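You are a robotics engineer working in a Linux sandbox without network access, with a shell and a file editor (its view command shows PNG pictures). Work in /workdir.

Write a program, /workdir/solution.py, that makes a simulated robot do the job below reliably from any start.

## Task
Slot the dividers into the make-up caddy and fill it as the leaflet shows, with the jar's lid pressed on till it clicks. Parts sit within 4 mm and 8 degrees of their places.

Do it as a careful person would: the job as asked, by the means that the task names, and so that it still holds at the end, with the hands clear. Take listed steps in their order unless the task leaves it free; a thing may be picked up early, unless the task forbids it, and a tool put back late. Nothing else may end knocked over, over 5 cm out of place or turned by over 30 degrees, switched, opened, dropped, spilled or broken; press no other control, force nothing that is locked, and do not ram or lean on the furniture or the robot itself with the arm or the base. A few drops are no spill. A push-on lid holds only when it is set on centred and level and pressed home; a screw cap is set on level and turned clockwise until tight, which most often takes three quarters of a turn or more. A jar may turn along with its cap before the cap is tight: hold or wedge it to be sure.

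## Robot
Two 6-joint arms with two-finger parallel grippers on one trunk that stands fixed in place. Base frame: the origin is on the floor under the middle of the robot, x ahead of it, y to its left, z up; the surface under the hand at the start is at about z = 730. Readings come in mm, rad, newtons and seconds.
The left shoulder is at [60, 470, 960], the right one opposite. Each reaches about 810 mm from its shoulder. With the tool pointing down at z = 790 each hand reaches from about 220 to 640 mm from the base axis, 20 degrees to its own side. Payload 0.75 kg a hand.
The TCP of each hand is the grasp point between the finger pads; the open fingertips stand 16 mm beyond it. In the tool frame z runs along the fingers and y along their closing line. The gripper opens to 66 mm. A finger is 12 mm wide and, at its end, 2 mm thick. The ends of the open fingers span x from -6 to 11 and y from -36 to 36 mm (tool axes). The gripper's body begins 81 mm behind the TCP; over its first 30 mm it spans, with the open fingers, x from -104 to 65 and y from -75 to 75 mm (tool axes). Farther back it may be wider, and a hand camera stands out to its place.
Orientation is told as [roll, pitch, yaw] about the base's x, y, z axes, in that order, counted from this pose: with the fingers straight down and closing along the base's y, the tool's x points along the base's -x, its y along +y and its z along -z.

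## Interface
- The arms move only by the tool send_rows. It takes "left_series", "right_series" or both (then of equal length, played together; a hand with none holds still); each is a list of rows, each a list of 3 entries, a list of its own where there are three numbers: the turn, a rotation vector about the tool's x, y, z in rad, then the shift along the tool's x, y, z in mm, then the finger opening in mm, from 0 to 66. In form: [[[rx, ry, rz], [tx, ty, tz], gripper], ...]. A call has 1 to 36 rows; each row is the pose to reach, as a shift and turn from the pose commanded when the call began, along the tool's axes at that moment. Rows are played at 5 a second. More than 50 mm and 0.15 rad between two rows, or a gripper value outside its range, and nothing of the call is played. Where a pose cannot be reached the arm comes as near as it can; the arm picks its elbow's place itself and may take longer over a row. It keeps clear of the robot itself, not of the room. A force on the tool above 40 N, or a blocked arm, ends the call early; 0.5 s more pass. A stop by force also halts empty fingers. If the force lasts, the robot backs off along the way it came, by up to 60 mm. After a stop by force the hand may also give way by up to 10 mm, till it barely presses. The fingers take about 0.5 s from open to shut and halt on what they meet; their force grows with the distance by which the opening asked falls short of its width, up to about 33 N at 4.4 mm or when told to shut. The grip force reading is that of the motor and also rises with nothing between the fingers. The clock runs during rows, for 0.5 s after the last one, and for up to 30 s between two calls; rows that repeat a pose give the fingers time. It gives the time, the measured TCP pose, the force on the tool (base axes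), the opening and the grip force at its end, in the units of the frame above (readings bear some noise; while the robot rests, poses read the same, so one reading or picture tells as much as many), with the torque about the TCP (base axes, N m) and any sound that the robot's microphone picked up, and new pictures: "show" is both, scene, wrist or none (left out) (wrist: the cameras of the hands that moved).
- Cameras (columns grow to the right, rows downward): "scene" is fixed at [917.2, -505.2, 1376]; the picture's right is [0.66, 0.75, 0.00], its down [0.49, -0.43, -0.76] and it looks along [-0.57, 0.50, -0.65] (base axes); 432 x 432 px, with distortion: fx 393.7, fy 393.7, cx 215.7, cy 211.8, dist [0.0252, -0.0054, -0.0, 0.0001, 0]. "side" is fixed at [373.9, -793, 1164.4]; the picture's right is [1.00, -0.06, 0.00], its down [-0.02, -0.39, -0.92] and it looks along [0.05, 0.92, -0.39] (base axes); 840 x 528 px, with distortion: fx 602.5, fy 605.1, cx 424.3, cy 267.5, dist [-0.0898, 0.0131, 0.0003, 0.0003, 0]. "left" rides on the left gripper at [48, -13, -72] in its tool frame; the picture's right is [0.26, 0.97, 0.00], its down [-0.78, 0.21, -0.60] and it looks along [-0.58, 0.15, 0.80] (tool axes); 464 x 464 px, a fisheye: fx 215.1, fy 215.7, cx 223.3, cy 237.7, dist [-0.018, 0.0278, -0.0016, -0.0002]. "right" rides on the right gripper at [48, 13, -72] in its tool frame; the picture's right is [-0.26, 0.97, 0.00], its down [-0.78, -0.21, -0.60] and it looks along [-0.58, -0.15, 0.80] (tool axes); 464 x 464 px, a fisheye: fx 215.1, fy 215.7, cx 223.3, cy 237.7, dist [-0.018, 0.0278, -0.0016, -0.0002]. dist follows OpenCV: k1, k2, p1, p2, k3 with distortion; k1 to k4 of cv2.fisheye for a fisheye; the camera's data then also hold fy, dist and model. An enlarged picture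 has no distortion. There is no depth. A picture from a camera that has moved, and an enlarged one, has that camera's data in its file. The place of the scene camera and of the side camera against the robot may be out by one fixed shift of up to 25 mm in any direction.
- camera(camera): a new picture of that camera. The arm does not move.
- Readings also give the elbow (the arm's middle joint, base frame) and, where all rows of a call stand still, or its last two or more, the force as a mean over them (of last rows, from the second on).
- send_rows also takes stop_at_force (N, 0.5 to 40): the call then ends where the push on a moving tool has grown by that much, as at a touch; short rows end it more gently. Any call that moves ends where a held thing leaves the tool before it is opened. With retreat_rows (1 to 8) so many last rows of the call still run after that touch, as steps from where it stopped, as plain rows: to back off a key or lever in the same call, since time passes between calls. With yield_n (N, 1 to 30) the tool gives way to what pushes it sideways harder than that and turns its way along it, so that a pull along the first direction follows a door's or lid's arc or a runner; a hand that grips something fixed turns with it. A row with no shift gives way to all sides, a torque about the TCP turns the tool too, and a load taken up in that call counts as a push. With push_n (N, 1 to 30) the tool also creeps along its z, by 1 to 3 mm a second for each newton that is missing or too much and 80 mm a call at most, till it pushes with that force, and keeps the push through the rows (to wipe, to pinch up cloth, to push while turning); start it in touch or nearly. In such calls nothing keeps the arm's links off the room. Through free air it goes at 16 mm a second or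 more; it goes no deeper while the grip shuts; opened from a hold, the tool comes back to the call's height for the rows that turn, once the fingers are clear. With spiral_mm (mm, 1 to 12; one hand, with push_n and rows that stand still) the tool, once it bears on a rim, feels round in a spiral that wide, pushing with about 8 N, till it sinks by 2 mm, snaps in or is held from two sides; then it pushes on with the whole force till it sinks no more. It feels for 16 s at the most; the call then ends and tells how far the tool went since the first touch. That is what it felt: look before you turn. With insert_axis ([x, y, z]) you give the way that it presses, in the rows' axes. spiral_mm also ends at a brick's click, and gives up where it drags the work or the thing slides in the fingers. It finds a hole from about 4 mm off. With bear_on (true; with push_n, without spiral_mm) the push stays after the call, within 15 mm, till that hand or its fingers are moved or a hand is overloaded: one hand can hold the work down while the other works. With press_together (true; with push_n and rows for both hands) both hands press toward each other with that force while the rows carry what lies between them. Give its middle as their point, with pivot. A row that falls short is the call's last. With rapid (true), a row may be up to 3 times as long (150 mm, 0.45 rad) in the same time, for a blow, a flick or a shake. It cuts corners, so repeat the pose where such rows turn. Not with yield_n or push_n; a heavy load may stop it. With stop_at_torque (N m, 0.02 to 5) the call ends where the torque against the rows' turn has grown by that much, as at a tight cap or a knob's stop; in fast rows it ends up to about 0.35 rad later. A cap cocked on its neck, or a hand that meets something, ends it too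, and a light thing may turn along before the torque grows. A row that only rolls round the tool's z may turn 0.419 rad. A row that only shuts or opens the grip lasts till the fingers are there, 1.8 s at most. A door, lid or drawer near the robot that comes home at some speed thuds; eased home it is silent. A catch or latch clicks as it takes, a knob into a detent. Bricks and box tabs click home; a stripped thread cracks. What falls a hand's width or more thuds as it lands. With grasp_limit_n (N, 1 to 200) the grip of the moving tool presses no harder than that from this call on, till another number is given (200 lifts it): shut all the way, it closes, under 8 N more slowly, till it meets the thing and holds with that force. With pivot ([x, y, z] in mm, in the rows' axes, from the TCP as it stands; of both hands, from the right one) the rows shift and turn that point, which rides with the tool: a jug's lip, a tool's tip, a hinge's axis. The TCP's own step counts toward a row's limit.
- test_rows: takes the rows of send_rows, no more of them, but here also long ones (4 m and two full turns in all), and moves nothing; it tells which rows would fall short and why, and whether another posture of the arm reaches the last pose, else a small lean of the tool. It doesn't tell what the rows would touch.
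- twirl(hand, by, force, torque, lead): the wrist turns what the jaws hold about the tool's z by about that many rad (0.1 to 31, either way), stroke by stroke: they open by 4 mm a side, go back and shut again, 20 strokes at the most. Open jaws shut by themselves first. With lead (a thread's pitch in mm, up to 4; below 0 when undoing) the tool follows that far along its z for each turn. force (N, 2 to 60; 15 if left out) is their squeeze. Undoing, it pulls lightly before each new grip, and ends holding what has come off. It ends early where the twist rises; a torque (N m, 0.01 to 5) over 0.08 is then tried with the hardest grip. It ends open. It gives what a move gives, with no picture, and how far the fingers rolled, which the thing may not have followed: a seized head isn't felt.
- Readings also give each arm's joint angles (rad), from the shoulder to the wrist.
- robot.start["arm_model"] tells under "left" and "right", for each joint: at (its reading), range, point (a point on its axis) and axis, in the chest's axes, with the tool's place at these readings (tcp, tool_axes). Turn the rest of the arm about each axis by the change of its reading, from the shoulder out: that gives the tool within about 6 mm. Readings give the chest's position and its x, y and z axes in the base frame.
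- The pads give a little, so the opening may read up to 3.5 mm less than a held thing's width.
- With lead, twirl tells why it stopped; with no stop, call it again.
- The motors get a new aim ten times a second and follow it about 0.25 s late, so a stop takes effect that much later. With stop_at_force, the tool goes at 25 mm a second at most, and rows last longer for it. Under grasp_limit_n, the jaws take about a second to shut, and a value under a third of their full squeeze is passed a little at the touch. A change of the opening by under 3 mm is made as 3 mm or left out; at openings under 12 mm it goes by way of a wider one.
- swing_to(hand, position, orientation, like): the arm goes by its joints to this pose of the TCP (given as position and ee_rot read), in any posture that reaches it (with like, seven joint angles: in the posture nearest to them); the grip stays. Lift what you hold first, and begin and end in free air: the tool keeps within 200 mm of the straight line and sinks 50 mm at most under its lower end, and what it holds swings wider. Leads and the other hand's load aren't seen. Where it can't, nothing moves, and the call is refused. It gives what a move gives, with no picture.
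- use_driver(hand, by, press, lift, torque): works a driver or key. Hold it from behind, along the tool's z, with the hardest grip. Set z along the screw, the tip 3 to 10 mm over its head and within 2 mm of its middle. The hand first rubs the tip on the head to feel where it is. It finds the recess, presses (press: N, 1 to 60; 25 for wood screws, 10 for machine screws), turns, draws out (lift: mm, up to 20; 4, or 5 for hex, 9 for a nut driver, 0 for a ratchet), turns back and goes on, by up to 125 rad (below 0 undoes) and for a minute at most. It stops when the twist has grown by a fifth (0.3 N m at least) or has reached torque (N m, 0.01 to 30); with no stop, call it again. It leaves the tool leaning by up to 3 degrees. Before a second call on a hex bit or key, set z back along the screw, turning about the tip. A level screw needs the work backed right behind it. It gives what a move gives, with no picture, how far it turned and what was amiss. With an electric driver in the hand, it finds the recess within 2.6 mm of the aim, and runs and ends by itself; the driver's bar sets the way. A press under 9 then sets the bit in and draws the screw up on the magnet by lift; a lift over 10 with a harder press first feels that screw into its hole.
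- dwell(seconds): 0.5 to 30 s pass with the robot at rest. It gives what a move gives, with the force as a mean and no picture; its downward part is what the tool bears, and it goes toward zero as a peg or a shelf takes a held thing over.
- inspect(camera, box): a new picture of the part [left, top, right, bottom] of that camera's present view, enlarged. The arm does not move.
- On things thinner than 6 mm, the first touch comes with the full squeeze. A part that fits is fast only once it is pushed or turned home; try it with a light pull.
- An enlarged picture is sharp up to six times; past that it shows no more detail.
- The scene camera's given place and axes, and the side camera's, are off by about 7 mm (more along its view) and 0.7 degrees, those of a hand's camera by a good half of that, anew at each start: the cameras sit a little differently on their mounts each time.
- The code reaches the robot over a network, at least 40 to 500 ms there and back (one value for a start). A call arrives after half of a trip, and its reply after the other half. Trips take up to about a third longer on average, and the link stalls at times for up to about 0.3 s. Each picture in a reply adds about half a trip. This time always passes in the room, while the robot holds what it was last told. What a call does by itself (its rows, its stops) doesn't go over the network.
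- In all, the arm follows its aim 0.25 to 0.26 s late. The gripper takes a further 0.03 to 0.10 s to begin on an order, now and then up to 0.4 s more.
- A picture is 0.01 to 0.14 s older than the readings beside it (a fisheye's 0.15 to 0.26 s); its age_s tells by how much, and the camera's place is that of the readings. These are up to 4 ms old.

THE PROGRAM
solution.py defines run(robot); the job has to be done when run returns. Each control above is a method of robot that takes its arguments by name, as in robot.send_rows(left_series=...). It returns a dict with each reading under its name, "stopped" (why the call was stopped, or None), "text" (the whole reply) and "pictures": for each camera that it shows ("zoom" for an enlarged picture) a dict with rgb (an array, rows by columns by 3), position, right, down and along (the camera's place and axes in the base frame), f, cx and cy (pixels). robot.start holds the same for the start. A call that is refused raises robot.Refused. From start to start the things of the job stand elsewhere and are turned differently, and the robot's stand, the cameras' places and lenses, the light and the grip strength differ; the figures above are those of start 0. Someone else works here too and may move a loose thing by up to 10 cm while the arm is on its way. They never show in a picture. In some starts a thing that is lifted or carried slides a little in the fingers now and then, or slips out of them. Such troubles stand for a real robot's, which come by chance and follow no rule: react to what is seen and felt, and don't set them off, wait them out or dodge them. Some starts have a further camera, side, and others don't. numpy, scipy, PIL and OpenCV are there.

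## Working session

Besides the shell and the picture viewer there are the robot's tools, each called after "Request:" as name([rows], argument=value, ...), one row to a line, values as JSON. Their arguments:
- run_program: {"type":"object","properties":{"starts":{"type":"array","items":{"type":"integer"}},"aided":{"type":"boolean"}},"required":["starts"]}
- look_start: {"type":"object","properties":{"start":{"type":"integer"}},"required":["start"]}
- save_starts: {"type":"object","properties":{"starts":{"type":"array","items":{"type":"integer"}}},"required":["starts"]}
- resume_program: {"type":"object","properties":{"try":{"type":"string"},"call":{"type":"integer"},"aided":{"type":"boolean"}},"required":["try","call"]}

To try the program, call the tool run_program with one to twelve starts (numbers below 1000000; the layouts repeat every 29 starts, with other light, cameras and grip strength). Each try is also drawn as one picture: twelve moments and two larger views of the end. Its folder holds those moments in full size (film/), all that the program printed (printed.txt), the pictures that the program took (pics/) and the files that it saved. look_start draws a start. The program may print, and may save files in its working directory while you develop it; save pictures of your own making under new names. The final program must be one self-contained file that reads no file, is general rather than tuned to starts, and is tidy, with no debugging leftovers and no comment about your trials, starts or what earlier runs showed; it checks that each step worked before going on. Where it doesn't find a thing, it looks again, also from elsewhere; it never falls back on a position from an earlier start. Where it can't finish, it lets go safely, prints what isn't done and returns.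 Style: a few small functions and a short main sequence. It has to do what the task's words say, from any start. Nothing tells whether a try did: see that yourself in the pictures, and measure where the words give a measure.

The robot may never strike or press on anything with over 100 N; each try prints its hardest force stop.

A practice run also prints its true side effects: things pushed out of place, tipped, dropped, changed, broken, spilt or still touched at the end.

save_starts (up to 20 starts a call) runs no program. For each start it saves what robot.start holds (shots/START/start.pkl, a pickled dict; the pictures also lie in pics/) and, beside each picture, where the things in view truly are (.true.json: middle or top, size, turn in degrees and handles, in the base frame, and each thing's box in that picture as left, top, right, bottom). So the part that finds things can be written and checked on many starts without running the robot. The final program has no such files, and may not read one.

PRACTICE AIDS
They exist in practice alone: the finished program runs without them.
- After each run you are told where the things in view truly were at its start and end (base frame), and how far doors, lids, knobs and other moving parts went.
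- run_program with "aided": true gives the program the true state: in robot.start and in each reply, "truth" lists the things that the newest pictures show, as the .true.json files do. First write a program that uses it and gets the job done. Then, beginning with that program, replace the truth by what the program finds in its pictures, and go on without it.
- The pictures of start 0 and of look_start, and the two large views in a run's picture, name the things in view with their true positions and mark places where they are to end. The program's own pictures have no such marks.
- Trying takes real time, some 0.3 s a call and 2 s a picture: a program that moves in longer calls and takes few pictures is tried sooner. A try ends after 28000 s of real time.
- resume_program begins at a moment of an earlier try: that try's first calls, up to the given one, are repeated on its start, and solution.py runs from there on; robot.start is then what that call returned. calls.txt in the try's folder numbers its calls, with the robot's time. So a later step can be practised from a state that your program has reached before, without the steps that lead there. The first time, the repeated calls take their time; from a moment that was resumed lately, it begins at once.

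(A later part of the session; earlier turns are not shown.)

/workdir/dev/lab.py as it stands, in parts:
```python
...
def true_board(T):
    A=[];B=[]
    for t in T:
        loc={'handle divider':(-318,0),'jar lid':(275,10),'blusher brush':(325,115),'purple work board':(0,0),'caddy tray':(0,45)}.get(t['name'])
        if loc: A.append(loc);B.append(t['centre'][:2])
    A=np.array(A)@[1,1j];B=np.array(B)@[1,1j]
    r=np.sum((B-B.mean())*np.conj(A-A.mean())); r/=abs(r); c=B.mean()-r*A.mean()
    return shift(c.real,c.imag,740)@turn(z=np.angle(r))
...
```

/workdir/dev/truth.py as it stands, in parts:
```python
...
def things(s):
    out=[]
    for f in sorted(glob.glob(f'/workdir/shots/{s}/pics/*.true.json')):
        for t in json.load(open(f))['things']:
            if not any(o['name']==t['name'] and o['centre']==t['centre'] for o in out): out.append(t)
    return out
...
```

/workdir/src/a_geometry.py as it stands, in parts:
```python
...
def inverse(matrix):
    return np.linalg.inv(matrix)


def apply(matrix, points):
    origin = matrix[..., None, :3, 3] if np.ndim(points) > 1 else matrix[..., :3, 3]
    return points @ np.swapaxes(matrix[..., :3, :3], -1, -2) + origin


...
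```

```bash
cd /workdir && cat src/c_vision.py src/d_search.py
```

```text
# ---------------------------------------------------------------- fitting shapes to pictures

TONES = np.array([[0.2, 0.35, 0.1], [0.8, -0.8, 0.0], [0.4, 0.4, -0.8]], np.float32)
Match = namedtuple("Match", "share count cov")


def shaded(colours, normals):
    return colours * (0.62 + 0.38 * normals[..., 2:])


class View:
    """A picture, its lens, the camera's believed pose, and the things that ride in the camera's frame."""

    def __init__(self, picture, at, cov, riders=()):
        self.rgb, self.pose, self.cov, self.riders = picture["rgb"], at, cov, riders
        self.focal = np.array([picture["f"], picture.get("fy", picture["f"])])
        self.middle = np.array([picture["cx"], picture["cy"]]) - 0.5
        self.fisheye = picture.get("model") == "fisheye"
        self.angles = np.linspace(0, 1.45, 3000)
        self.radii = np.tan(self.angles)
        if self.fisheye:
            self.radii = self.angles * np.polyval([*picture["dist"][::-1], 1], self.angles ** 2)

    def project(self, points):
        local = (points - self.pose[:3, 3]) @ self.pose[:3, :3]
        off = np.hypot(local[..., 0], local[..., 1]) + 1e-9
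        radius = np.interp(np.arctan2(off, local[..., 2]), self.angles, self.radii)
        return self.middle + self.focal * local[..., :2] * (radius / off)[..., None]

    def rays(self, pixels):
        flat = (pixels - self.middle) / self.focal
        angle = np.interp(norm(flat, axis=-1, keepdims=True), self.radii, self.angles)
        return np.concatenate([unit(flat) * np.sin(angle), np.cos(angle)], -1) @ self.pose[:3, :3].T

    def shows(self, pixels, margin=4):
        size = np.array(self.rgb.shape[1::-1])
        inside = ((pixels > margin) & (pixels < size - 1 - margin)).all(-1)
        return inside & (norm(pixels - self.middle, axis=-1) < 1.12 * self.focal[0] - margin) if self.fisheye else inside

    def sample(self, image, pixels):
        return cv2.remap(image, pixels.astype(np.float32), None, cv2.INTER_LINEAR, borderMode=cv2.BORDER_REPLICATE)

    def expect(self, things, pixels):
        """The depth, shaded colour and solid that each pixel should show."""
        things = things + [rider.moved(self.pose @ rider.pose) for rider in self.riders]
        depth, colours, normals, which = trace(things, self.pose[:3, 3], self.rays(pixels.reshape(-1, 2)))
        return depth, shaded(colours, normals), which


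class Edges:
    """The edges that some things should show in a view, and the picture's contrast across each."""

    def __init__(self, view, things, others, reach):
        eye, pieces = view.pose[:3, 3], []
        for index, thing in enumerate(things):
            local_eye = apply(inverse(thing.pose), eye)
            step = max(5 * norm(local_eye - thing.middle) / view.focal[0], thing.radius / 25)
            for solid in thing.solids:
                local, tangents = solid.outline(local_eye, step)
                pieces.append((local, apply(thing.pose, local), tangents @ thing.pose[:3, :3].T,
                               np.full(len(local), index), np.full(len(local), id(solid))))
        local, points, tangents, owner, solid = (np.concatenate(part) for part in zip(*pieces))
        pixels = view.project(points)
        across = unit(view.project(points + 0.2 * tangents) - pixels)[:, ::-1] * (1, -1)
        keep = np.flatnonzero(view.shows(pixels))
        probes = pixels[keep] + np.array([0, -0.8, 0.8])[:, None, None] * across[keep]
        depth, colour, which = view.expect(things + others, probes)
        colour, which = colour.reshape(3, -1, 3), which.reshape(3, -1)
        change = (colour[2] - colour[1]) @ TONES.T
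        seen = ((depth[:len(keep)] > norm(points[keep] - eye, axis=1) - 1) & (norm(change, axis=1) > 32)
                & (which[1:] == solid[keep]).any(0))
        keep = keep[seen]
        self.view, self.local, self.owner = view, local[keep], owner[keep]
        self.pixels, self.across = pixels[keep], across[keep]
        self.find_peaks(unit(change[seen]), reach)

    def find_peaks(self, expected, reach):
        """Finds, across each edge, the colour steps of the expected kind."""
        steps = np.arange(-reach - 2, reach + 2.1, 0.5)
        self.places, self.strength = np.zeros((2, len(expected), len(steps) - 6))
        if not len(expected):
            return
        spots = self.pixels[:, None] + steps[:, None] * self.across[:, None]
        along, image = self.across[:, None, ::-1] * (1, -1), self.view.rgb.astype(np.float32)
        profile = sum(self.view.sample(image, spots + k * along) for k in (-1.2, 0, 1.2)) @ TONES.T / 3
        slope = (profile[:, 4:] + profile[:, 3:-1] - profile[:, 1:-3] - profile[:, :-4]) / 2
        size = norm(slope, axis=2)
        alike = np.einsum("nsc,nc->ns", unit(slope), expected)[:, 1:-1]
        before, here, after = size[:, :-2], size[:, 1:-1], size[:, 2:]
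        peak = (here > before) & (here >= after) & (here > 7) & (alike > 0.1) & self.view.shows(spots[:, 3:-3], 2)
        self.places = steps[3:-3] + 0.25 * peak * (after - before) / np.maximum(2 * here - before - after, 1e-6)
        self.strength = peak * (0.3 + 0.7 * alike) * here / (here + 25)

    def match(self, things, blur):
        """The edges' world points, how many pixels each is off its best peak, and that peak's weight."""
        poses = np.array([thing.pose for thing in things])[self.owner]
        points = np.einsum("nij,nj->ni", poses[:, :3, :3], self.local) + poses[:, :3, 3]
        misses = self.places - ((self.view.project(points) - self.pixels) * self.across).sum(1)[:, None]
        weights = self.strength * np.exp(-0.5 * (misses / blur) ** 2)
        best = np.arange(len(points)), weights.argmax(1)
        return points, misses[best], weights[best]

    def equations(self, things, blur):
        """How each edge's miss changes with its thing's pose and with the camera's."""
        points, misses, weights = self.match(things, blur)
        moved = self.view.project(points[:, None] + 0.1 * np.eye(3)) - self.view.project(points)[:, None]
        slope = 10 * np.einsum("nkc,nc->nk", moved, self.across)
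        origins = np.array([thing.pose[:3, 3] for thing in things])[self.owner]
        by_thing = np.hstack([slope, np.cross(points - origins, slope)])
        by_camera = -np.hstack([slope, np.cross(points - self.view.pose[:3, 3], slope)])
        return by_thing, by_camera, misses, weights


def fit(views, things, others, blurs=(6, 2.5, 1.2)):
    """Moves cameras and things, within their covariances, till the edges agree with the pictures.

    Returns for each of them the share of its edges that were found, their number, and its new covariance.
    """
    bodies = things + views
    believed, size = [body.pose for body in bodies], 6 * len(bodies)
    prior = np.zeros((size, size))
    for i, body in enumerate(bodies):
        prior[6 * i:6 * i + 6, 6 * i:6 * i + 6] = inverse(body.cov)
    for blur in blurs:
        all_edges = [Edges(view, things, others, np.ceil(2.5 * blur)) for view in views]
        for shrink in (1, 0.85, 0.7, 0.6):
            info = prior.copy()
            pull = prior @ np.concatenate([offset(body.pose, at) for body, at in zip(bodies, believed)])
            for i, edges in enumerate(all_edges):
                by_thing, by_camera, misses, weights = edges.equations(things, blur * shrink)
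                rows = np.zeros((len(misses), len(bodies), 6))
                rows[np.arange(len(misses)), edges.owner], rows[:, len(things) + i] = by_thing, by_camera
                rows, weights = rows.reshape(-1, size), weights / (blur * shrink) ** 2
                info += rows.T @ (rows * weights[:, None])
                pull += rows.T @ (weights * misses)
            for body, step in zip(bodies, np.linalg.solve(info, pull).reshape(-1, 6)):
                body.pose = nudged(body.pose, step)
    found = np.concatenate([edges.match(things, 0.9)[2] > 0.12 for edges in all_edges])
    owners = np.vstack([vector(edges.owner, len(things) + i) for i, edges in enumerate(all_edges)])
    own, cov = [found[(owners == i).any(1)] for i in range(len(bodies))], inverse(info)
    return {body: Match(own[i].sum() / (len(own[i]) + 1), len(own[i]), cov[6 * i:6 * i + 6, 6 * i:6 * i + 6])
            for i, body in enumerate(bodies)}


# ---------------------------------------------------------------- searching

BOARD_TOP = 740


def camera_pose(picture):
    axes = np.stack([picture["right"], picture["down"], picture["along"]], 1)
    return pose(Rotation.from_matrix(axes).as_matrix(), picture["position"])


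def find_board(views):
    """The rough pose of the work board: the rectangle that covers the most purple."""
    cell, half = 5, 130
    xs, ys = np.meshgrid(*[cell * np.arange(-half, half + 1)] * 2)
    floor = np.stack([xs, ys, 0 * xs], -1)
    votes = np.zeros(xs.shape, np.float32)
    centre = shift(450, 0, BOARD_TOP)
    for view in views:
        pixels = view.project(apply(centre, floor))
        red, green, blue = view.sample(view.rgb, pixels).astype(float).transpose(2, 0, 1)
        purple = (red + blue > 2.16 * green) & (blue > 1.06 * green) & (red > 0.95 * green) & (green > 50)
        wood = (red > 1.15 * blue) & (green > 1.03 * blue) & (green > 90)
        votes += view.shows(pixels) * (purple - 0.7 * wood)
    options = []
    for heading in np.arange(-140, -39):
        rotation = cv2.getRotationMatrix2D((half, half), float(heading), 1)
        cover = cv2.blur(cv2.warpAffine(votes, rotation, votes.shape), (720 // cell + 1, 320 // cell + 1),
                         borderType=cv2.BORDER_CONSTANT)
        options.append((cover.max(), centre @ turn(z=heading * DEG) @ shift(*floor.reshape(-1, 3)[cover.argmax()])))
    return max(options, key=lambda option: option[0])


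def tint(colours):
    """Colours in a space where shading matters little."""
    red, green, blue = np.moveaxis(np.float32(colours), -1, 0)
    total = red + green + blue + 75
    return 2 * np.stack([np.arcsinh(13 * (red + blue - 2 * green) / total), np.arcsinh(7 * (red - blue) / total),
                         np.log(total)])


def likeness(seen, expected):
    purple, warm, light = seen - tint(expected)
    return -np.log1p((purple ** 2 + warm ** 2 + (np.abs(light) - 0.4).clip(0) ** 2).clip(max=9))


class Evidence:
    """A view set against what the known things alone would show."""

    def __init__(self, view, known):
        self.view, self.columns = view, len(view.rgb) // 2
        self.pixels = vector(*np.meshgrid(*[2 * np.arange(self.columns)] * 2)).reshape(-1, 2)
        self.depth, expected, _ = view.expect(known, self.pixels)
        self.depth[~view.shows(self.pixels)] = 0
        self.seen = tint(cv2.blur(view.rgb, (3, 3))[::2, ::2].reshape(-1, 3))
        plain = (self.depth > 0) & (expected.sum(1) > 400)
        if plain.any():
            self.seen -= np.median(self.seen[:, plain] - tint(expected[plain]), 1)[:, None]
        self.usual = np.maximum(likeness(self.seen, expected), np.where(self.depth < np.inf, -9, -1))

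    def explain(self, thing):
        depth, expected, _ = self.view.expect([thing], self.pixels)
        front = (depth < self.depth + 1) & (depth < np.inf)
        self.depth[front], self.usual[front] = depth[front], likeness(self.seen[:, front], expected[front]).clip(-0.5)

    def index(self, points):
        """The pixel of each point, and whether the point would be in sight."""
        column, row = np.moveaxis((self.view.project(points) / 2 + 0.5).astype(int).clip(0, self.columns - 1), -1, 0)
        index = row * self.columns + column
        return index, self.depth[index] + 3 > norm(points - self.view.pose[:3, 3], axis=-1)


def support(evidence, thing, poses, count=120, rivals=False):
    """For each pose, how much better the thing would explain the colours. Of rivals, a larger image counts more."""
    points, normals, colours = thing.skin[:, :count]
    points, normals = apply(poses, points), apply(pose(poses[..., :3, :3]), normals)
    gain = weight = 0
    for one in evidence:
        index, visible = one.index(points)
        lines = (one.view.pose[:3, 3] - points) / 350
        shown = visible * np.einsum("...i,...i", normals, lines).clip(0) / (np.einsum("...i,...i", lines, lines) ** 1.5 + 0.1)
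        gain += (shown * (likeness(one.seen[:, index], shaded(colours, normals)) - one.usual[index])).mean(-1)
        weight += shown.mean(-1)
    return gain / (0.15 + (np.mean(weight) if rivals else weight))


def suspects(evidence, thing, ground):
    """Rough poses, upright, tilted and lying, where the views show something unexplained; the likeliest first."""
    grid = vector(*np.meshgrid(np.arange(-560, 561, 8), np.arange(-200, 451, 8), (3, thing.middle[2]))).reshape(-1, 2, 3)
    odd = seen = 0
    for one in evidence:
        index, visible = one.index(grid)
        odd, seen = odd + visible * one.usual[index].clip(-1.2), seen + visible
    places = grid[np.argsort((odd / (seen + 0.7)).min(1))[:int(450 + 5 * thing.radius)], 0]
    places[:, 2] = 1e7 - trace(ground, 1e7 * UP, unit(places - 1e7 * UP))[0].clip(max=1e7 + 10)
    found = []
    for lean, count in ((0, 3), (np.pi / 2, 5))[:1 if thing.name == "leaflet" else 2]:
        poses = turn(z=DICE.uniform(0, 2 * np.pi, (count, len(places)))) @ turn(x=lean) @ shift(*-thing.middle)
        poses = (shift(*places.T) @ shift(z=thing.high[1] if lean else thing.middle[2]) @ poses).reshape(-1, 4, 4)
        scores, middles = support(evidence, thing, poses, 24) + 0.15 * (lean == 0), apply(poses, thing.middle)
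        for _ in range(4):
            best = scores.argmax()
            found += [(scores[best] - 0.1 * (lean == 0), poses[best], 0.2)] + [(scores[best], poses[best], 0)] * (lean == 0)
            scores[norm(middles - middles[best], axis=1) < 25] = -9
    return [entry[1:] for entry in sorted(found, key=lambda entry: -entry[0])]


def improve(evidence, thing, wobble, ground):
    """Shakes a resting thing's pose till it explains the colours best."""
    poses = np.array([thing.pose @ shift(*thing.middle)] * 6)
    sizes = np.array([thing.radius / 5, thing.radius / 5, 0, wobble, wobble, 0.4])
    for scale in 0.75 ** np.arange(6):
        poses = nudged(np.repeat(poses, 12, 0), DICE.normal(0, scale, (72, 6)) * sizes)
        resting = dropped(thing, poses @ shift(*-thing.middle), ground)
        scores = support(evidence, thing, resting, 80 + int(thing.radius), True) - apply(resting, thing.middle)[:, 2] / 80
        poses = poses[np.argsort(-scores)[:6]]
    thing.pose = dropped(thing, poses[0] @ shift(*-thing.middle), ground)


def tilt(at):
    return np.arccos(np.clip(at[2, 2], -1, 1))


def upright(at):
    return pose(at=at[:3, 3]) @ turn(z=np.arctan2(at[1, 0], at[0, 0]))


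def refine(views, thing, known):
    """Fits a resting thing to its edges, and returns the share of them that was found."""
    slack, blurs = thing.radius / 8, np.geomspace(3 + thing.radius / 20, 1.2, 4)
    if tilt(thing.pose) > 0.01:
        thing.cov = spread(slack, 8)
        share = fit(views, [thing], known, blurs)[thing].share
        if tilt(thing.pose) > 6 * DEG:
            return share
    thing.pose, thing.cov = dropped(thing, upright(thing.pose), known), spread((slack, slack, 0.05), (0.05, 0.05, 8))
    return fit(views, [thing], known, blurs)[thing].share


def plausible(thing, known):
    """Whether a thing can rest like that: outside the others, and aslant only on uneven ground."""
    nearby = shift(x=[0, 25, -25, 0, 0], y=[0, 0, 0, 25, -25]) @ thing.pose
    rises = dropped(thing, nearby, known)[:, 2, 3] - thing.pose[2, 3]
    propped = np.ptp(rises) > 3 or abs(np.sin(2 * tilt(thing.pose))) < 0.2
    return propped and tilt(thing.pose) < 2 and rises[0] > -7 and clearance(apply(thing.pose, thing.feelers), known) > -6


def find(evidence, thing, known):
    """The pose where a thing's colours and edges are seen best, and how good that is."""
    best, merit = None, 0
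    thing.dbg = []
    for at, wobble in suspects(evidence, thing, known)[:7]:
        twin = thing.moved(at)
        nearest = sorted(evidence, key=lambda one: norm(one.view.pose[:3, 3] - at[:3, 3])
                         - 500 * one.index(twin.centre())[1])[:4 + int(thing.radius / 35)]
        improve(nearest, twin, wobble, known)
        share = refine([one.view for one in nearest], twin, known)
        colours = support(evidence, twin, twin.pose)
        thing.dbg.append((colours, share * (2 * plausible(twin, known) - 1)))
        if share + 0.15 * colours > merit and colours > -0.1 and plausible(twin, known):
            best, merit = twin.pose, share + 0.15 * colours
            if share > (0.85 if tilt(best) else 0.72):
                break
    return best, merit


def search(views, things, known):
    """Looks for things anywhere on the table, and settles the clear cases first. Returns those that it found."""
    evidence, found = [Evidence(view, known) for view in views], []
    for need, thing in itertools.product((0.85, 0.7), things):
        at, merit = (None, 0) if thing in found else find(evidence, thing, known + found)
        if merit > need or merit > 0.76 and tilt(at) == 0:
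            thing.pose = at
            found.append(thing)
            for one in evidence:
                one.explain(thing)
    return found
```

```bash
cd /workdir && cat src/e_arm.py dev/lab.py dev/truth.py dev/t16.py dev/t17.py
```

```text
# ---------------------------------------------------------------- the arms

UPPER_ARM, FOREARM, HAND = (59.55, 0, 300), 300, 199.7
LOWEST, HIGHEST = np.array([-2.6, -1.5, 0.62, -1.9, 0.3, -2.85]), np.array([2.6, 1.17, 2.75, 1.9, 2.05, 2.85])
FRICTION = np.array([2.8, 9, 10, 4.5, 5.3, 3]) / 1e3
DRAG, SAG = np.array([[0, 21, 0, 0, 0, 0], [0, 25, 20, 50, 48, 0]]) / 1e6
FAST, BRISK, SLOW = 42, 14, 4


class Trouble(Exception):
    """A step did not go as planned."""


def forward(joints):
    """The tool's pose as seen from the shoulder."""
    waist, shoulder, elbow, twist, wrist, roll = np.moveaxis(joints, -1, 0)
    return (turn(z=waist) @ turn(y=shoulder) @ shift(*UPPER_ARM) @ turn(y=elbow) @ turn(z=twist)
            @ shift(z=FOREARM) @ turn(y=wrist) @ turn(z=roll) @ shift(z=HAND))


def backward(tool):
    """The joint angles for a tool pose; the arm is straight where that is out of reach."""
    x, y, z = np.moveaxis(apply(tool, -HAND * UP), -1, 0)
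    upper, kink = norm(UPPER_ARM), np.arctan2(UPPER_ARM[0], UPPER_ARM[2])
    bend = np.arccos(np.clip((x * x + y * y + z * z - upper ** 2 - FOREARM ** 2) / (2 * upper * FOREARM), -1, 1))
    slope = np.arctan2(np.hypot(x, y), z) - np.arctan2(FOREARM * np.sin(bend), upper + FOREARM * np.cos(bend))
    rest = turn(y=-slope - bend) @ turn(z=-np.arctan2(y, x)) @ tool
    return vector(np.arctan2(y, x), slope - kink, bend + kink, np.arctan2(rest[..., 1, 2], rest[..., 0, 2]),
                  np.arccos(rest[..., 2, 2].clip(-1, 1)), np.arctan2(rest[..., 2, 1], -rest[..., 2, 0]))


def lead(joints, trend):
    """How far the commands must lead the joints, against friction and weight."""
    heights = forward(joints + 1e-4 * np.eye(7, 6))[:, 2, 3]
    levers = (heights[:6] - heights[6]) / 1e-4
    return SAG * levers + trend * (FRICTION + DRAG * np.abs(levers))


def between(start, end, step=15):
    """Poses along the straight way from one pose to another."""
    change = offset(start, end)
    count = int(max(norm(change[:3]), 100 * norm(change[3:])) / step) + 1
    return nudged(start, np.outer(np.arange(1, count + 1) / count, change))


class Arm:
    """One arm in the board's frame, with what the pictures have taught about its errors."""

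    def __init__(self, robot, name, base):
        self.robot, self.name, self.side = robot, name, 1 if name == "left" else -1
        self.base, self.shoulder = base, shift(60, 470 * self.side, 960)
        self.errors = np.zeros(18)
        self.doubt = block_diag(spread((25, 25, 4), (0.5, 0.5, 3)), np.eye(6) * (2 * DEG) ** 2, spread(1.5, 0.4))
        self.load, self.hold, self.opening = None, pose(), 66.0
        self.read(robot.start)
        self.aim, self.trend, self.trim = self.joints, np.zeros(6), np.zeros(6)
        self.command = self.joints + lead(self.joints, 0) * 0.75
        self.mount = inverse(self.shoulder @ forward(self.joints)) @ camera_pose(robot.start["pictures"][name])
        self.mount[:3, 3] = 48, -13 * self.side, -73.6

    def read(self, reply):
        rot = Rotation.from_euler("xyz", reply[self.name + "_ee_rot"]).as_matrix() * (-1, 1, -1)
        self.joints = backward(inverse(self.shoulder) @ pose(rot, reply[self.name + "_position"]))
        self.width, self.report = reply[self.name + "_opening"], reply["text"]
        self.force = np.array(reply.get(self.name + "_mean force", reply[self.name + "_force"]))

    def ends(self, errors):
        """The true pose of the shoulder, and the true tool as seen from the nominal one."""
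        return nudged(self.base @ self.shoulder, errors[..., :6]), nudged(pose(), errors[..., 12:])

    def tool(self, joints=None, change=0):
        errors = self.errors + change
        shoulder, tip = self.ends(errors)
        return shoulder @ forward((self.joints if joints is None else joints) + errors[..., 6:12]) @ tip

    def solve(self, tool):
        shoulder, tip = self.ends(self.errors)
        return backward(inverse(shoulder) @ tool @ inverse(tip)) - self.errors[6:12]

    def sensitivity(self, joints):
        """The camera's pose, and how that changes with the arm's errors."""
        cameras = self.tool(joints, 1e-5 * np.eye(19, 18)) @ self.mount
        return cameras[-1], np.array([offset(cameras[-1], camera) for camera in cameras[:-1]]).T / 1e-5

    def view(self, picture, joints):
        camera, slopes = self.sensitivity(joints)
        jaws = Thing("jaws", fingers(self.width) + palm(self.width, self.side)[:2], inverse(self.mount))
        load = [self.load.moved(jaws.pose @ self.hold)] if self.load else []
        return View(picture, camera, slopes @ self.doubt @ slopes.T, [jaws] + load)

    def learn(self, view, cov, joints):
        """Updates the arm's errors from a camera pose that was fitted to a picture."""
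        camera, slopes = self.sensitivity(joints)
        gain = self.doubt @ slopes.T @ inverse(view.cov)
        self.errors = self.errors + gain @ offset(camera, view.pose)
        self.doubt = self.doubt - gain @ (view.cov - cov) @ gain.T

    def forget(self, travel):
        """Lets the doubt grow with the joints' travel."""
        drift = block_diag(spread(0.3, 0.01), np.eye(6) * (0.03 * DEG) ** 2, spread(0.5, 0.12))
        self.doubt = self.doubt + drift * min(0.1 + 2 * travel, 1)

    def find_mount(self, pictures):
        """Finds the camera's place on the gripper from pictures of the open fingers."""
        tips, steps = Thing("fingers", fingers(66)), []
        tips.cov = spread(1e-3, 1e-3)
        for picture in pictures:
            view = View(picture, self.mount, spread(3, 0.25))
            fit([view], [tips], [Thing("knuckles", palm(66, self.side)[:2])], (8, 4, 2, 1.2))
            steps.append(offset(self.mount, view.pose))
        self.mount = nudged(self.mount, np.median(steps, 0))

    def send(self, commands):
        steps = [offset(pose(), step) for step in inverse(forward(self.command)) @ forward(commands)]
        rows = [[step[3:].tolist(), step[:3].tolist(), float(self.opening)] for step in steps]
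        reply = self.robot.send_rows(**{self.name + "_series": rows})
        self.command = commands[-1]
        self.read(reply)
        if reply["stopped"]:
            self.command = self.aim = self.joints
            raise Trouble(reply["stopped"])

    def follow(self, path, pace):
        """Goes through joint positions, easing in and out, at up to pace mm a row."""
        commands, costs = [self.command], [0]
        self.forget(norm(path[-1] - self.aim))
        for joints in path:
            change = offset(forward(self.aim), forward(joints))
            self.trend = np.where(np.abs(joints - self.aim) > 1e-3, np.sign(joints - self.aim), self.trend)
            commands += [at + lead(at, self.trend) + self.trim for at in (self.aim, joints)]
            costs += [30 * norm(commands[-2] - commands[-3]), max(norm(change[:3]), 330 * norm(change[3:])) / pace]
            self.aim = joints
        clock = np.cumsum(np.array(costs) + 1e-6)
        ticks = clock[-1] * (1 - np.cos(np.linspace(0, np.pi, int(clock[-1] * np.pi / 2) + 3)[1:])) / 2
        rows = vector(*[np.interp(ticks, clock, angles) for angles in np.transpose(commands)])
        for first in range(0, len(rows), 36):
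            self.send(rows[first:first + 36])

    def line(self, target, pace):
        self.follow(self.solve(between(self.tool(self.aim), target)), pace)

    def grip(self, opening):
        self.opening = np.clip(opening, 0, 66)
        self.send(np.array([self.command] * 3))
import os; os.environ['OPENBLAS_NUM_THREADS']='1'
import glob,time,sys
from truth import *
import truth
for _f in sorted(glob.glob('/workdir/src/*.py')): exec(compile(open(_f).read(),_f,'exec'))
def campose(c): return pose(np.c_[c['right'],c['down'],c['along']],c['position'])
def ortho(T): return pose(Rotation.from_matrix(T[:3,:3]).as_matrix(),T[:3,3])
def true_board(T):
    A=[];B=[]
    for t in T:
        loc={'handle divider':(-318,0),'jar lid':(275,10),'blusher brush':(325,115),'purple work board':(0,0),'caddy tray':(0,45)}.get(t['name'])
        if loc: A.append(loc);B.append(t['centre'][:2])
    A=np.array(A)@[1,1j];B=np.array(B)@[1,1j]
    r=np.sum((B-B.mean())*np.conj(A-A.mean())); r/=abs(r); c=B.mean()-r*A.mean()
    return shift(c.real,c.imag,740)@turn(z=np.angle(r))
def true_things(s):
    T=truth.things(s); B=true_board(T)
    out=[Thing('board',SHAPES['board'],B),Thing('tray',SHAPES['tray'],B@shift(0,45,0))]
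    for t in T:
        if t['name'] in SHAPES and t['tilt']==0:
            out.append(Thing(t['name'],SHAPES[t['name']],shift(*t['centre'][:2],t['foot_top_z'][0])@turn(z=t['yaw']*DEG)))
    for t in out: t.cov=spread((.4,.4,.02),(.02,.02,.3))
    out[0].cov=spread(.01,.001)
    return out,[Thing('table',SHAPES['table'],B)]
def draw(view,things,others,k=2):
    im=cv2.resize(view.rgb,None,fx=k,fy=k,interpolation=cv2.INTER_CUBIC)
    e=Edges(view,things,others,3); p,m,w=e.match(things,0.9)
    for u,ww in zip(e.pixels,w): cv2.circle(im,tuple((((u+.5)*k-.5)*16).round().astype(int).tolist()),16,(0,255,0) if ww>0.12 else (255,0,0),-1,cv2.LINE_AA,4)
    return im
import json,pickle,glob,numpy as np
def things(s):
    out=[]
    for f in sorted(glob.glob(f'/workdir/shots/{s}/pics/*.true.json')):
        for t in json.load(open(f))['things']:
            if not any(o['name']==t['name'] and o['centre']==t['centre'] for o in out): out.append(t)
    return out
def start(s): return pickle.load(open(f'/workdir/shots/{s}/start.pkl','rb'))
import cv2
def log(run):
    L=pickle.load(open(f'/workdir/runs/{run}/log.pkl','rb'))
    for l in L:
        for p in l.get('pictures',{}).values():
            if 'png' in p: p['rgb']=cv2.imdecode(p.pop('png'),1)
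    return L
def show(ims,cols,out='a',scale=1):
    h=max(i.shape[0] for i in ims); w=max(i.shape[1] for i in ims)
    S=np.zeros((-(-len(ims)//cols)*h,cols*w,3),np.uint8)
    for k,i in enumerate(ims): S[(k//cols)*h:(k//cols)*h+i.shape[0],(k%cols)*w:(k%cols)*w+i.shape[1]]=i
    if scale!=1: S=cv2.resize(S,None,fx=scale,fy=scale,interpolation=cv2.INTER_CUBIC if scale>1 else cv2.INTER_AREA)
    cv2.imwrite(f'/workdir/view/{out}.png',S[...,::-1])
np.set_printoptions(precision=2,suppress=True,linewidth=200)
from lab import *
class Stub: pass
SEATS=[('tray',shift(0,45)),('short divider',shift(-218)@turn(z=np.pi/2)),('short divider',shift(-268)@turn(z=np.pi/2)),('handle divider',shift(-318)@turn(z=np.pi/2)),('jar lid',shift(275,10))]
for s in map(int,sys.argv[1:]):
    L=log(f'007_start{s}'); r=Stub(); r.start=L[0]; t0=time.time()
    vs=[View(p,camera_pose(p),None) for l in L for k,p in l['pictures'].items()]
    sc,B=find_board(vs); BT=true_board(truth.things(s)); base=inverse(B)
    marks=[Thing('board',SHAPES['board'])]+[Thing(n,SHAPES[n],p) for n,p in SEATS]
    for m in marks: m.cov=spread(.01,.001)
    oth=[Thing('table',SHAPES['table']),Thing('trunk',SHAPES['trunk'],base)]
    views=[]; out=[]
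    for h in ('left','right'):
        a=Arm(r,h,base); shots=[]
        for l in L:
            if h in l['pictures']: a.read(l); shots.append((l['pictures'][h],a.joints))
        a.find_mount([p for p,q in shots]); o=[]
        D=a.doubt; o2=[]; o3=[]
        for rep in range(2):
          for p,q in shots:
            a.forget(1); a.doubt=a.doubt+(1-rep)*D*.1; v=a.view(p,q); P=v.pose; m=fit([v],marks,oth,(14,8,4,2,1.2)[2*rep:])[v]; a.learn(v,m.cov,q)
            o2.append(m.share); o3.append(norm(offset(P,v.pose)[:3])); v.cov=m.cov*4
            if rep: views.append(v)
        out.append(f'{np.array(o)} {np.array(o2[6:])} {np.array(o3[9:]).round(1)}')
    print(s,(offset(BT,B)[[0,1,5]]*[1,1,57]).round(),*out,round(time.time()-t0,1),sep='\n  ')
    pickle.dump((views,oth),open(f'/tmp/views{s}.pkl','wb'))
from lab import *
SEATS=[('tray',shift(0,45)),('short divider',shift(-218)@turn(z=np.pi/2)),('short divider',shift(-268)@turn(z=np.pi/2)),('handle divider',shift(-318)@turn(z=np.pi/2)),('blusher brush',shift(325,115))]
for s in map(int,sys.argv[1:]):
    views,oth=pickle.load(open(f'/tmp/views{s}.pkl','rb')); T=truth.things(s); Bi=inverse(true_board(T))
    known=oth+[Thing('board',SHAPES['board'])]+[Thing(n,SHAPES[n],p) for n,p in SEATS]
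    th=[Thing(n,SHAPES[n]) for n in ['leaflet','toner bottle','brush stand','jar lid','lipstick holder','cotton pad jar','cold cream jar','cologne bottle']+['gold lipstick']*4]
    t0=time.time(); f=search(views,th,known); out=[]
    for t in th:
        c=[x for x in T if x['name']==t.name]; d=' '.join('%.2f/%.2f'%o[:2] for o in t.dbg).replace('0.','.')
        if t not in f: out.append(f'{t.name[:4]} MISSING {d}'); continue
        if not c: out.append(f'leaf {t.pose[:3,3].round()} {d}'); continue
        x=min(c,key=lambda x:norm(apply(Bi,x['centre'])-t.centre())); e=norm(apply(Bi,x['centre'])-t.centre()); et=tilt(t.pose)/DEG-x['tilt']
        if e>2 or abs(et)>3 or max(o[1] for o in t.dbg)<.68: out.append(f"{t.name[:4]} {'BAD ' if e>3 or abs(et)>4 else ''}{e:.1f},{et:.0f} {d}")
    print(s,round(time.time()-t0),' | '.join(out))
```

```bash
cd /workdir && cat dev/exp_base.py dev/exp3.py dev/layouts.py; ls runs runs/007_start3 /tmp/views*; python - <<'E'
import sys; sys.path.insert(0,'dev')
from truth import *
for t in things(0): print(t)
E
```

```text
import pickle, time, os
class Rig:
    def __init__(s,robot):
        s.robot=robot; s.last=robot.start; s.log=[]
        s.cmd={h:read(robot.start,h) for h in SIDE}; s.grip={h:66. for h in SIDE}
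        s.rec(robot.start,None,'start')
    def rec(s,r,h,tag):
        d={k:v for k,v in r.items()}
        d.update(cmd={k:v.copy() for k,v in s.cmd.items()},hand=h,tag=tag,wall=time.time()); s.log.append(d)
        if 'left_position' in r: s.last=r
        return r
    def play(s,h,Ts,grip=None,tag='',**kw):
        if grip is not None: s.grip[h]=grip
        for i in range(0,len(Ts),36):
            rows=[]
            for T in Ts[i:i+36]:
                D=inv(s.cmd[h])@T; rows.append([logr(D).tolist(),D[:3,3].tolist(),s.grip[h]])
            k=dict(kw)
            if i+36<len(Ts): k.pop('show',None)
            r=s.robot.send_rows(**{h+'_series':rows},**k); s.cmd[h]=T
            s.rec(r,h,tag)
            if r['stopped']: print('STOP',tag,r['stopped'])
        return r
    def line(s,h,T,step=40,**kw):
        A=s.cmd[h]; D=inv(A)@T; w=logr(D)
        n=int(max(np.linalg.norm(D[:3,3])/step,np.linalg.norm(w)/0.13))+1
        return s.play(h,[A@pose(rv(w*k/n),D[:3,3]*k/n) for k in range(1,n+1)]+[T]*kw.pop('hold',0),**kw)
    def save(s): pickle.dump(s.log,open('log.pkl','wb'))
def aim(h,p,yaw=0,lean=0):
    a=np.arctan2(p[1]-470*SIDE[h],p[0]-60)
    return pose(rz(a)@ry(-np.radians(lean))@rz(np.radians(yaw))@DOWN,p)
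import cv2
def campose(c): return pose(np.c_[c['right'],c['down'],c['along']],c['position'])
def proj(c,T,P):
    X=(np.atleast_2d(P)-T[:3,3])@T[:3,:3]; r=np.hypot(X[:,0],X[:,1])+1e-9; k=c.get('dist',[0]*5)
    if c.get('model')=='fisheye':
        t=np.arctan2(r,X[:,2]); d=t*(1+k[0]*t**2+k[1]*t**4+k[2]*t**6+k[3]*t**8)
    else:
        t=r/X[:,2]; d=t*(1+k[0]*t**2+k[1]*t**4)
    return np.c_[c['cx']+c['f']*d*X[:,0]/r,c['cy']+c.get('fy',c['f'])*d*X[:,1]/r]
def zoom(g,cam,P,rad,tag=''):
    c=g.robot.start['pictures'][cam]; T=campose(c)
    if cam in SIDE: T=read(g.last,cam)@inv(read(g.robot.start,cam))@T
    u=proj(c,T,P)[0]; w=rad*c['f']/np.linalg.norm(T[:3,3]-P); H,W=c['rgb'].shape[:2]
    box=[int(np.clip(v,0,m)) for v,m in zip((u[0]-w,u[1]-w,u[0]+w,u[1]+w),(W,H,W,H))]
    try: r=g.robot.inspect(camera=cam,box=box)
    except g.robot.Refused as e: print('refused',cam,box,e); return
    r['box']=box; r['cam']=cam; r['reading']={k:v for k,v in g.last.items() if k!='pictures'}
    return g.rec(r,cam,tag)
def pack(g):
    for l in g.log:
        l['pictures']={k:{**{a:b for a,b in p.items() if a!='rgb'},'png':cv2.imencode('.png',p['rgb'])[1]} for k,p in l.get('pictures',{}).items()}
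    g.save()
def run(robot):
    g=Rig(robot)
    t=[t for t in robot.start['truth'] if t['name'] in ('caddy tray','purple work board')][0]
    B=shift(*t['centre'][:2],740)@turn(z=t['yaw']*DEG)@shift(0,-45*(t['name']=='caddy tray'),0)
    for h in SIDE: g.line(h,aim(h,(330,SIDE[h]*400,1010)))
    for h in SIDE:
        s=SIDE[h]
        for x,y,z in ((300,-50,270),(330,130,240),(120,120,240),(100,-50,240)):
            p=apply(B,(-s*x,y,z))
            for lean in range(0,60,5):
                a=np.arctan2(p[1]-470*s,p[0]-60); yaw=np.degrees(np.arctan2(B[1,1],B[0,1])-a)
                T=aim(h,p,yaw*.5,lean); q=ik(h,T)
                if q is not None and q[2]>.55: break
                p=p-15*np.array([np.cos(a),np.sin(a),0])
            g.line(h,T,show='wrist',tag='pose',hold=2)
        sh=np.array([60,470*s,0]); d=np.array([np.cos(.5),-s*np.sin(.5),0]); e=np.cross(UP,d)
        for r,lean in ((380,0),(520,0),(620,30),(560,10),(450,30)):
            for dz,dy,yaw in ((40,15,10),(0,0,0)):
                g.line(h,aim(h,sh+r*d+dy*e+UP*(950+dz),yaw,lean),tag='lag',step=20)
        g.line(h,aim(h,(330,s*400,1010)),show='wrist',tag='pose',hold=2)
    pack(g)
import sys; sys.path.insert(0,'/workdir/dev')
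from truth import *
import cv2
ims=[]
def R(a): a=np.radians(a); return np.array([[np.cos(a),-np.sin(a)],[np.sin(a),np.cos(a)]])
col={'short divider':(30,60,120),'handle divider':(30,60,120),'lipstick holder':(120,120,120),'gold lipstick':(0,140,200),'brush stand':(120,200,120),'blusher brush':(150,100,255),'cotton pad jar':(250,200,150),'toner bottle':(140,140,0),'cologne bottle':(0,220,255),'cold cream jar':(200,150,255),'jar lid':(220,100,0),'caddy tray':(80,170,200),'purple work board':(200,120,160)}
for s in range(29):
    T=things(s)
    tr=[t for t in T if t['name']=='caddy tray']; b=[t for t in T if 'board' in t['name']]
    if tr:
        t=tr[0]; c=np.array(t['centre'][:2])-R(t['yaw'])@[0,45]; T.append(dict(name='purple work board',centre=list(c)+[0],size=[720,320,0],yaw=t['yaw'],tilt=0))
    else:
        t=b[0]; c=np.array(t['centre'][:2])+R(t['yaw'])@[0,45]; T.append(dict(name='caddy tray',centre=list(c)+[0],size=[240,152,0],yaw=t['yaw'],tilt=0))
    tray=[t for t in T if t['name']=='caddy tray'][0]
    if s<8: print(s,[(t['name'][:9],tuple(np.round(R(-tray['yaw'])@(np.array(t['centre'][:2])-tray['centre'][:2])).astype(int).tolist())) for t in T if t['name'] in('short divider','handle divider','jar lid','blusher brush')])
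    k=0.3
    im=np.full((240,360,3),255,np.uint8)
    P=lambda p:(int(180-p[1]*k),int(240-p[0]*k))
    for y in (470,-470): cv2.circle(im,P((60,y)),10,(0,0,0),-1); cv2.circle(im,P((60,y)),int(650*k),(200,200,200),1)
    for t in T:
        c=np.array(t['centre'][:2]); sx,sy=t['size'][:2]
        if 'divider' in t['name'] or t['name'] in('lipstick holder','caddy tray','purple work board'):
            cv2.polylines(im,[np.array([P(c+R(t['yaw'])@[a*sx/2,b*sy/2]) for a,b in((1,1),(1,-1),(-1,-1),(-1,1))])],True,col[t['name']],2 if 'holder' in t['name'] else 1)
        else: cv2.circle(im,P(c),int(sx/2*k),col[t['name']],-1)
        if t['tilt']>30: cv2.drawMarker(im,P(c),(0,0,255),cv2.MARKER_TILTED_CROSS,12,2)
        elif t['tilt']>0: cv2.drawMarker(im,P(c),(0,0,0),cv2.MARKER_CROSS,8,1)
    cv2.putText(im,str(s),(5,15),0,0.5,(0,0,0)); cv2.rectangle(im,(0,0),(359,239),(0,0,0))
    ims.append(im)
ims.append(im*0)
cv2.imwrite('/workdir/view/a.png',np.vstack([np.hstack(ims[i:i+5]) for i in range(0,30,5)]))
/tmp/views12.pkl
/tmp/views16.pkl
/tmp/views18.pkl
/tmp/views19.pkl
/tmp/views20.pkl
/tmp/views21.pkl
/tmp/views24.pkl
/tmp/views27.pkl
/tmp/views3.pkl
/tmp/views4.pkl
/tmp/views7.pkl
/tmp/views9.pkl

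runs:
003_start0
004_start0
005_start0
006_start0
006_start17
006_start8
007_start12
007_start16
007_start18
007_start19
007_start20
007_start21
007_start24
007_start27
007_start3
007_start4
007_start7
007_start9
008_start0
008_start17
008_start8

runs/007_start3:
calls.txt
film
film.png
log.pkl
pics
printed.txt
solution.py
{'name': 'short divider', 'centre': [482.0, 302.0, 758.0], 'size': [142.0, 5.0, 36.0], 'yaw': -3.0, 'tilt': 0, 'foot_top_z': [740.0, 776.0], 'box': [259, 184, 297, 248]}
{'name': 'short divider', 'centre': [480.0, 252.0, 758.0], 'size': [142.0, 5.0, 36.0], 'yaw': -3.0, 'tilt': 0, 'foot_top_z': [740.0, 776.0], 'box': [239, 177, 275, 243]}
{'name': 'handle divider', 'centre': [485.0, 352.0, 788.0], 'size': [230.0, 6.0, 96.0], 'yaw': -3.0, 'tilt': 0, 'foot_top_z': [740.0, 836.0], 'box': [268, 172, 328, 265]}
{'name': 'lipstick holder', 'centre': [351.0, 246.0, 766.0], 'size': [58.0, 58.0, 52.0], 'yaw': -2.0, 'tilt': 0, 'foot_top_z': [740.0, 792.0], 'box': [252, 128, 307, 179]}
{'name': 'gold lipstick', 'centre': [374.0, 184.0, 775.0], 'size': [20.0, 20.0, 70.0], 'yaw': 72.0, 'tilt': 0, 'foot_top_z': [740.0, 810.0], 'box': [233, 144, 250, 168]}
{'name': 'gold lipstick', 'centre': [579.0, 187.0, 775.0], 'size': [20.0, 20.0, 70.0], 'yaw': -180.0, 'tilt': 0, 'foot_top_z': [740.0, 810.0], 'box': [205, 234, 216, 262]}
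{'name': 'gold lipstick', 'centre': [324.0, -125.0, 775.0], 'size': [20.0, 20.0, 70.0], 'yaw': 179.0, 'tilt': 0, 'foot_top_z': [740.0, 810.0], 'box': [49, 82, 89, 111]}
{'name': 'gold lipstick', 'centre': [327.0, -23.0, 775.0], 'size': [20.0, 20.0, 70.0], 'yaw': -175.0, 'tilt': 0, 'foot_top_z': [740.0, 810.0], 'box': [106, 93, 137, 113]}
{'name': 'brush stand', 'centre': [632.0, 291.0, 768.0], 'size': [56.0, 56.0, 56.0], 'yaw': 116.0, 'tilt': 0, 'foot_top_z': [740.0, 796.0], 'box': [235, 253, 260, 284]}
{'name': 'blusher brush', 'centre': [569.0, -296.0, 807.0], 'size': [26.0, 26.0, 135.0], 'yaw': -93.0, 'tilt': 0, 'foot_top_z': [740.0, 875.0], 'box': [15, 202, 22, 208]}
{'name': 'cotton pad jar', 'centre': [471.0, -146.0, 769.0], 'size': [54.0, 54.0, 58.0], 'yaw': -93.0, 'tilt': 0, 'foot_top_z': [740.0, 798.0], 'box': [43, 152, 83, 192]}
{'name': 'toner bottle', 'centre': [571.0, -140.0, 799.0], 'size': [54.0, 54.0, 118.0], 'yaw': -93.0, 'tilt': 0, 'foot_top_z': [740.0, 858.0]}
{'name': 'cologne bottle', 'centre': [486.0, -320.0, 782.0], 'size': [52.0, 52.0, 84.0], 'yaw': 75.0, 'tilt': 0, 'foot_top_z': [740.0, 824.0], 'box': [-14, 151, 26, 191]}
{'name': 'cold cream jar', 'centre': [386.0, -126.0, 769.0], 'size': [55.0, 55.0, 58.0], 'yaw': 6.0, 'tilt': 0, 'foot_top_z': [740.0, 798.0], 'box': [45, 109, 94, 155]}
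{'name': 'jar lid', 'centre': [466.0, -241.0, 753.0], 'size': [56.0, 56.0, 27.0], 'yaw': -93.0, 'tilt': 0, 'foot_top_z': [740.0, 767.0], 'box': [22, 144, 51, 177]}
{'name': 'purple work board', 'centre': [469.0, 35.0, 752.0], 'size': [720.0, 320.0, 45.0], 'yaw': -93.0, 'tilt': 0, 'foot_top_z': [730.0, 775.0], 'box': [-21, 33, 346, 266]}
```

View /workdir/start0/pics/000_side.png

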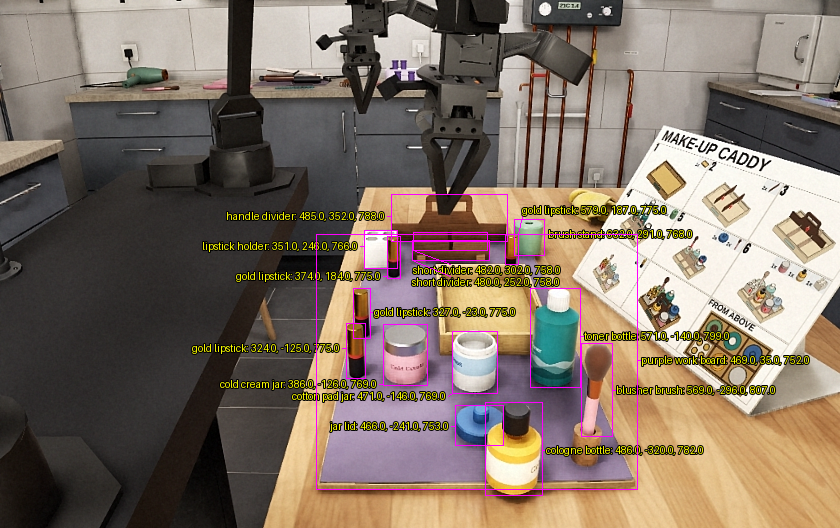

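```bash
cd /workdir && python dev/layouts.py >/dev/null; python - <<'E'
import sys; sys.path.insert(0,'dev')
from lab import *
for s in range(29):
    T=truth.things(s); B=true_board(T); Bi=inverse(B)
    o=[]
    for t in T:
        if t['tilt']>0: o.append(f"{t['name'].split()[-2][:5]}{t['name'].split()[-1][:3]} {apply(Bi,t['centre']).round().astype(int).tolist()} t{t['tilt']} y{t['yaw']:.0f}")
    print(s,B[:2,3].round(),round(np.degrees(np.arctan2(B[1,0],B[0,0]))+90),'; '.join(o))
E
```

```text
0 [469.  34.] -3 
1 [393.  47.] -11 
2 [447.  82.] 8 brushsta [-99, 178, 24] t15 y-87
3 [365.  44.] 6 brushsta [-25, 173, 25] t18 y-3; tonerbot [165, 258, 16] t90 y-85; cologbot [390, -10, 36] t12 y66
4 [443. 167.] 3 lipsthol [-255, 170, 24] t13 y145
5 [399. -44.] -6 goldlip [138, 195, 0] t90 y-95
6 [443.  75.] 4 
7 [495. -39.] -9 goldlip [-405, 9, 0] t90 y167; tonerbot [177, 223, 16] t90 y77
8 [440.  29.] 5 
9 [476.  68.] -32 
10 [417.  32.] -2 goldlip [14, 196, 0] t90 y84
11 [365. -71.] -6 cologbot [388, 13, 36] t13 y121
12 [439. -43.] -5 goldlip [-253, 196, 0] t90 y82; goldlip [13, 196, 0] t90 y82
13 [448. -71.] -3 goldlip [53, 204, 0] t90 y87
14 [428.  70.] -2 cologbot [387, 35, 36] t13 y53
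15 [377.  71.] 4 brushsta [-232, 168, 26] t21 y-84
16 [ 483. -105.] -15 brushsta [-374, -68, 24] t17 y161
17 [332. -50.] 0 
18 [383.  28.] 10 lipsthol [-375, 37, 23] t14 y-85; goldlip [-151, 203, 0] t90 y99; tonerbot [191, 221, 16] t90 y92
19 [436. -15.] -33 brushsta [-191, 175, 24] t16 y61; tonerbot [199, 250, 16] t90 y-119; cologbot [384, 8, 37] t15 y88
20 [376.  47.] 3 tonerbot [93, 220, 17] t89 y-81
21 [ 482. -109.] -8 tonerbot [161, 234, 37] t67 y90
22 [445.  -3.] -4 
23 [383.  47.] 4 brushsta [-136, 181, 23] t13 y62
24 [398. -36.] 2 lipsthol [-57, 179, 22] t11 y18; brushsta [-173, 170, 25] t20 y73; cologbot [379, 12, 37] t18 y123
25 [464.  64.] -7 brushsta [-216, 172, 25] t19 y60
26 [405.  -1.] -15 goldlip [107, 202, 0] t90 y75
27 [366.  45.] 2 goldlip [-401, 74, 0] t90 y2
28 [394.  35.] -3 goldlip [-233, 195, 2] t86 y-79
```

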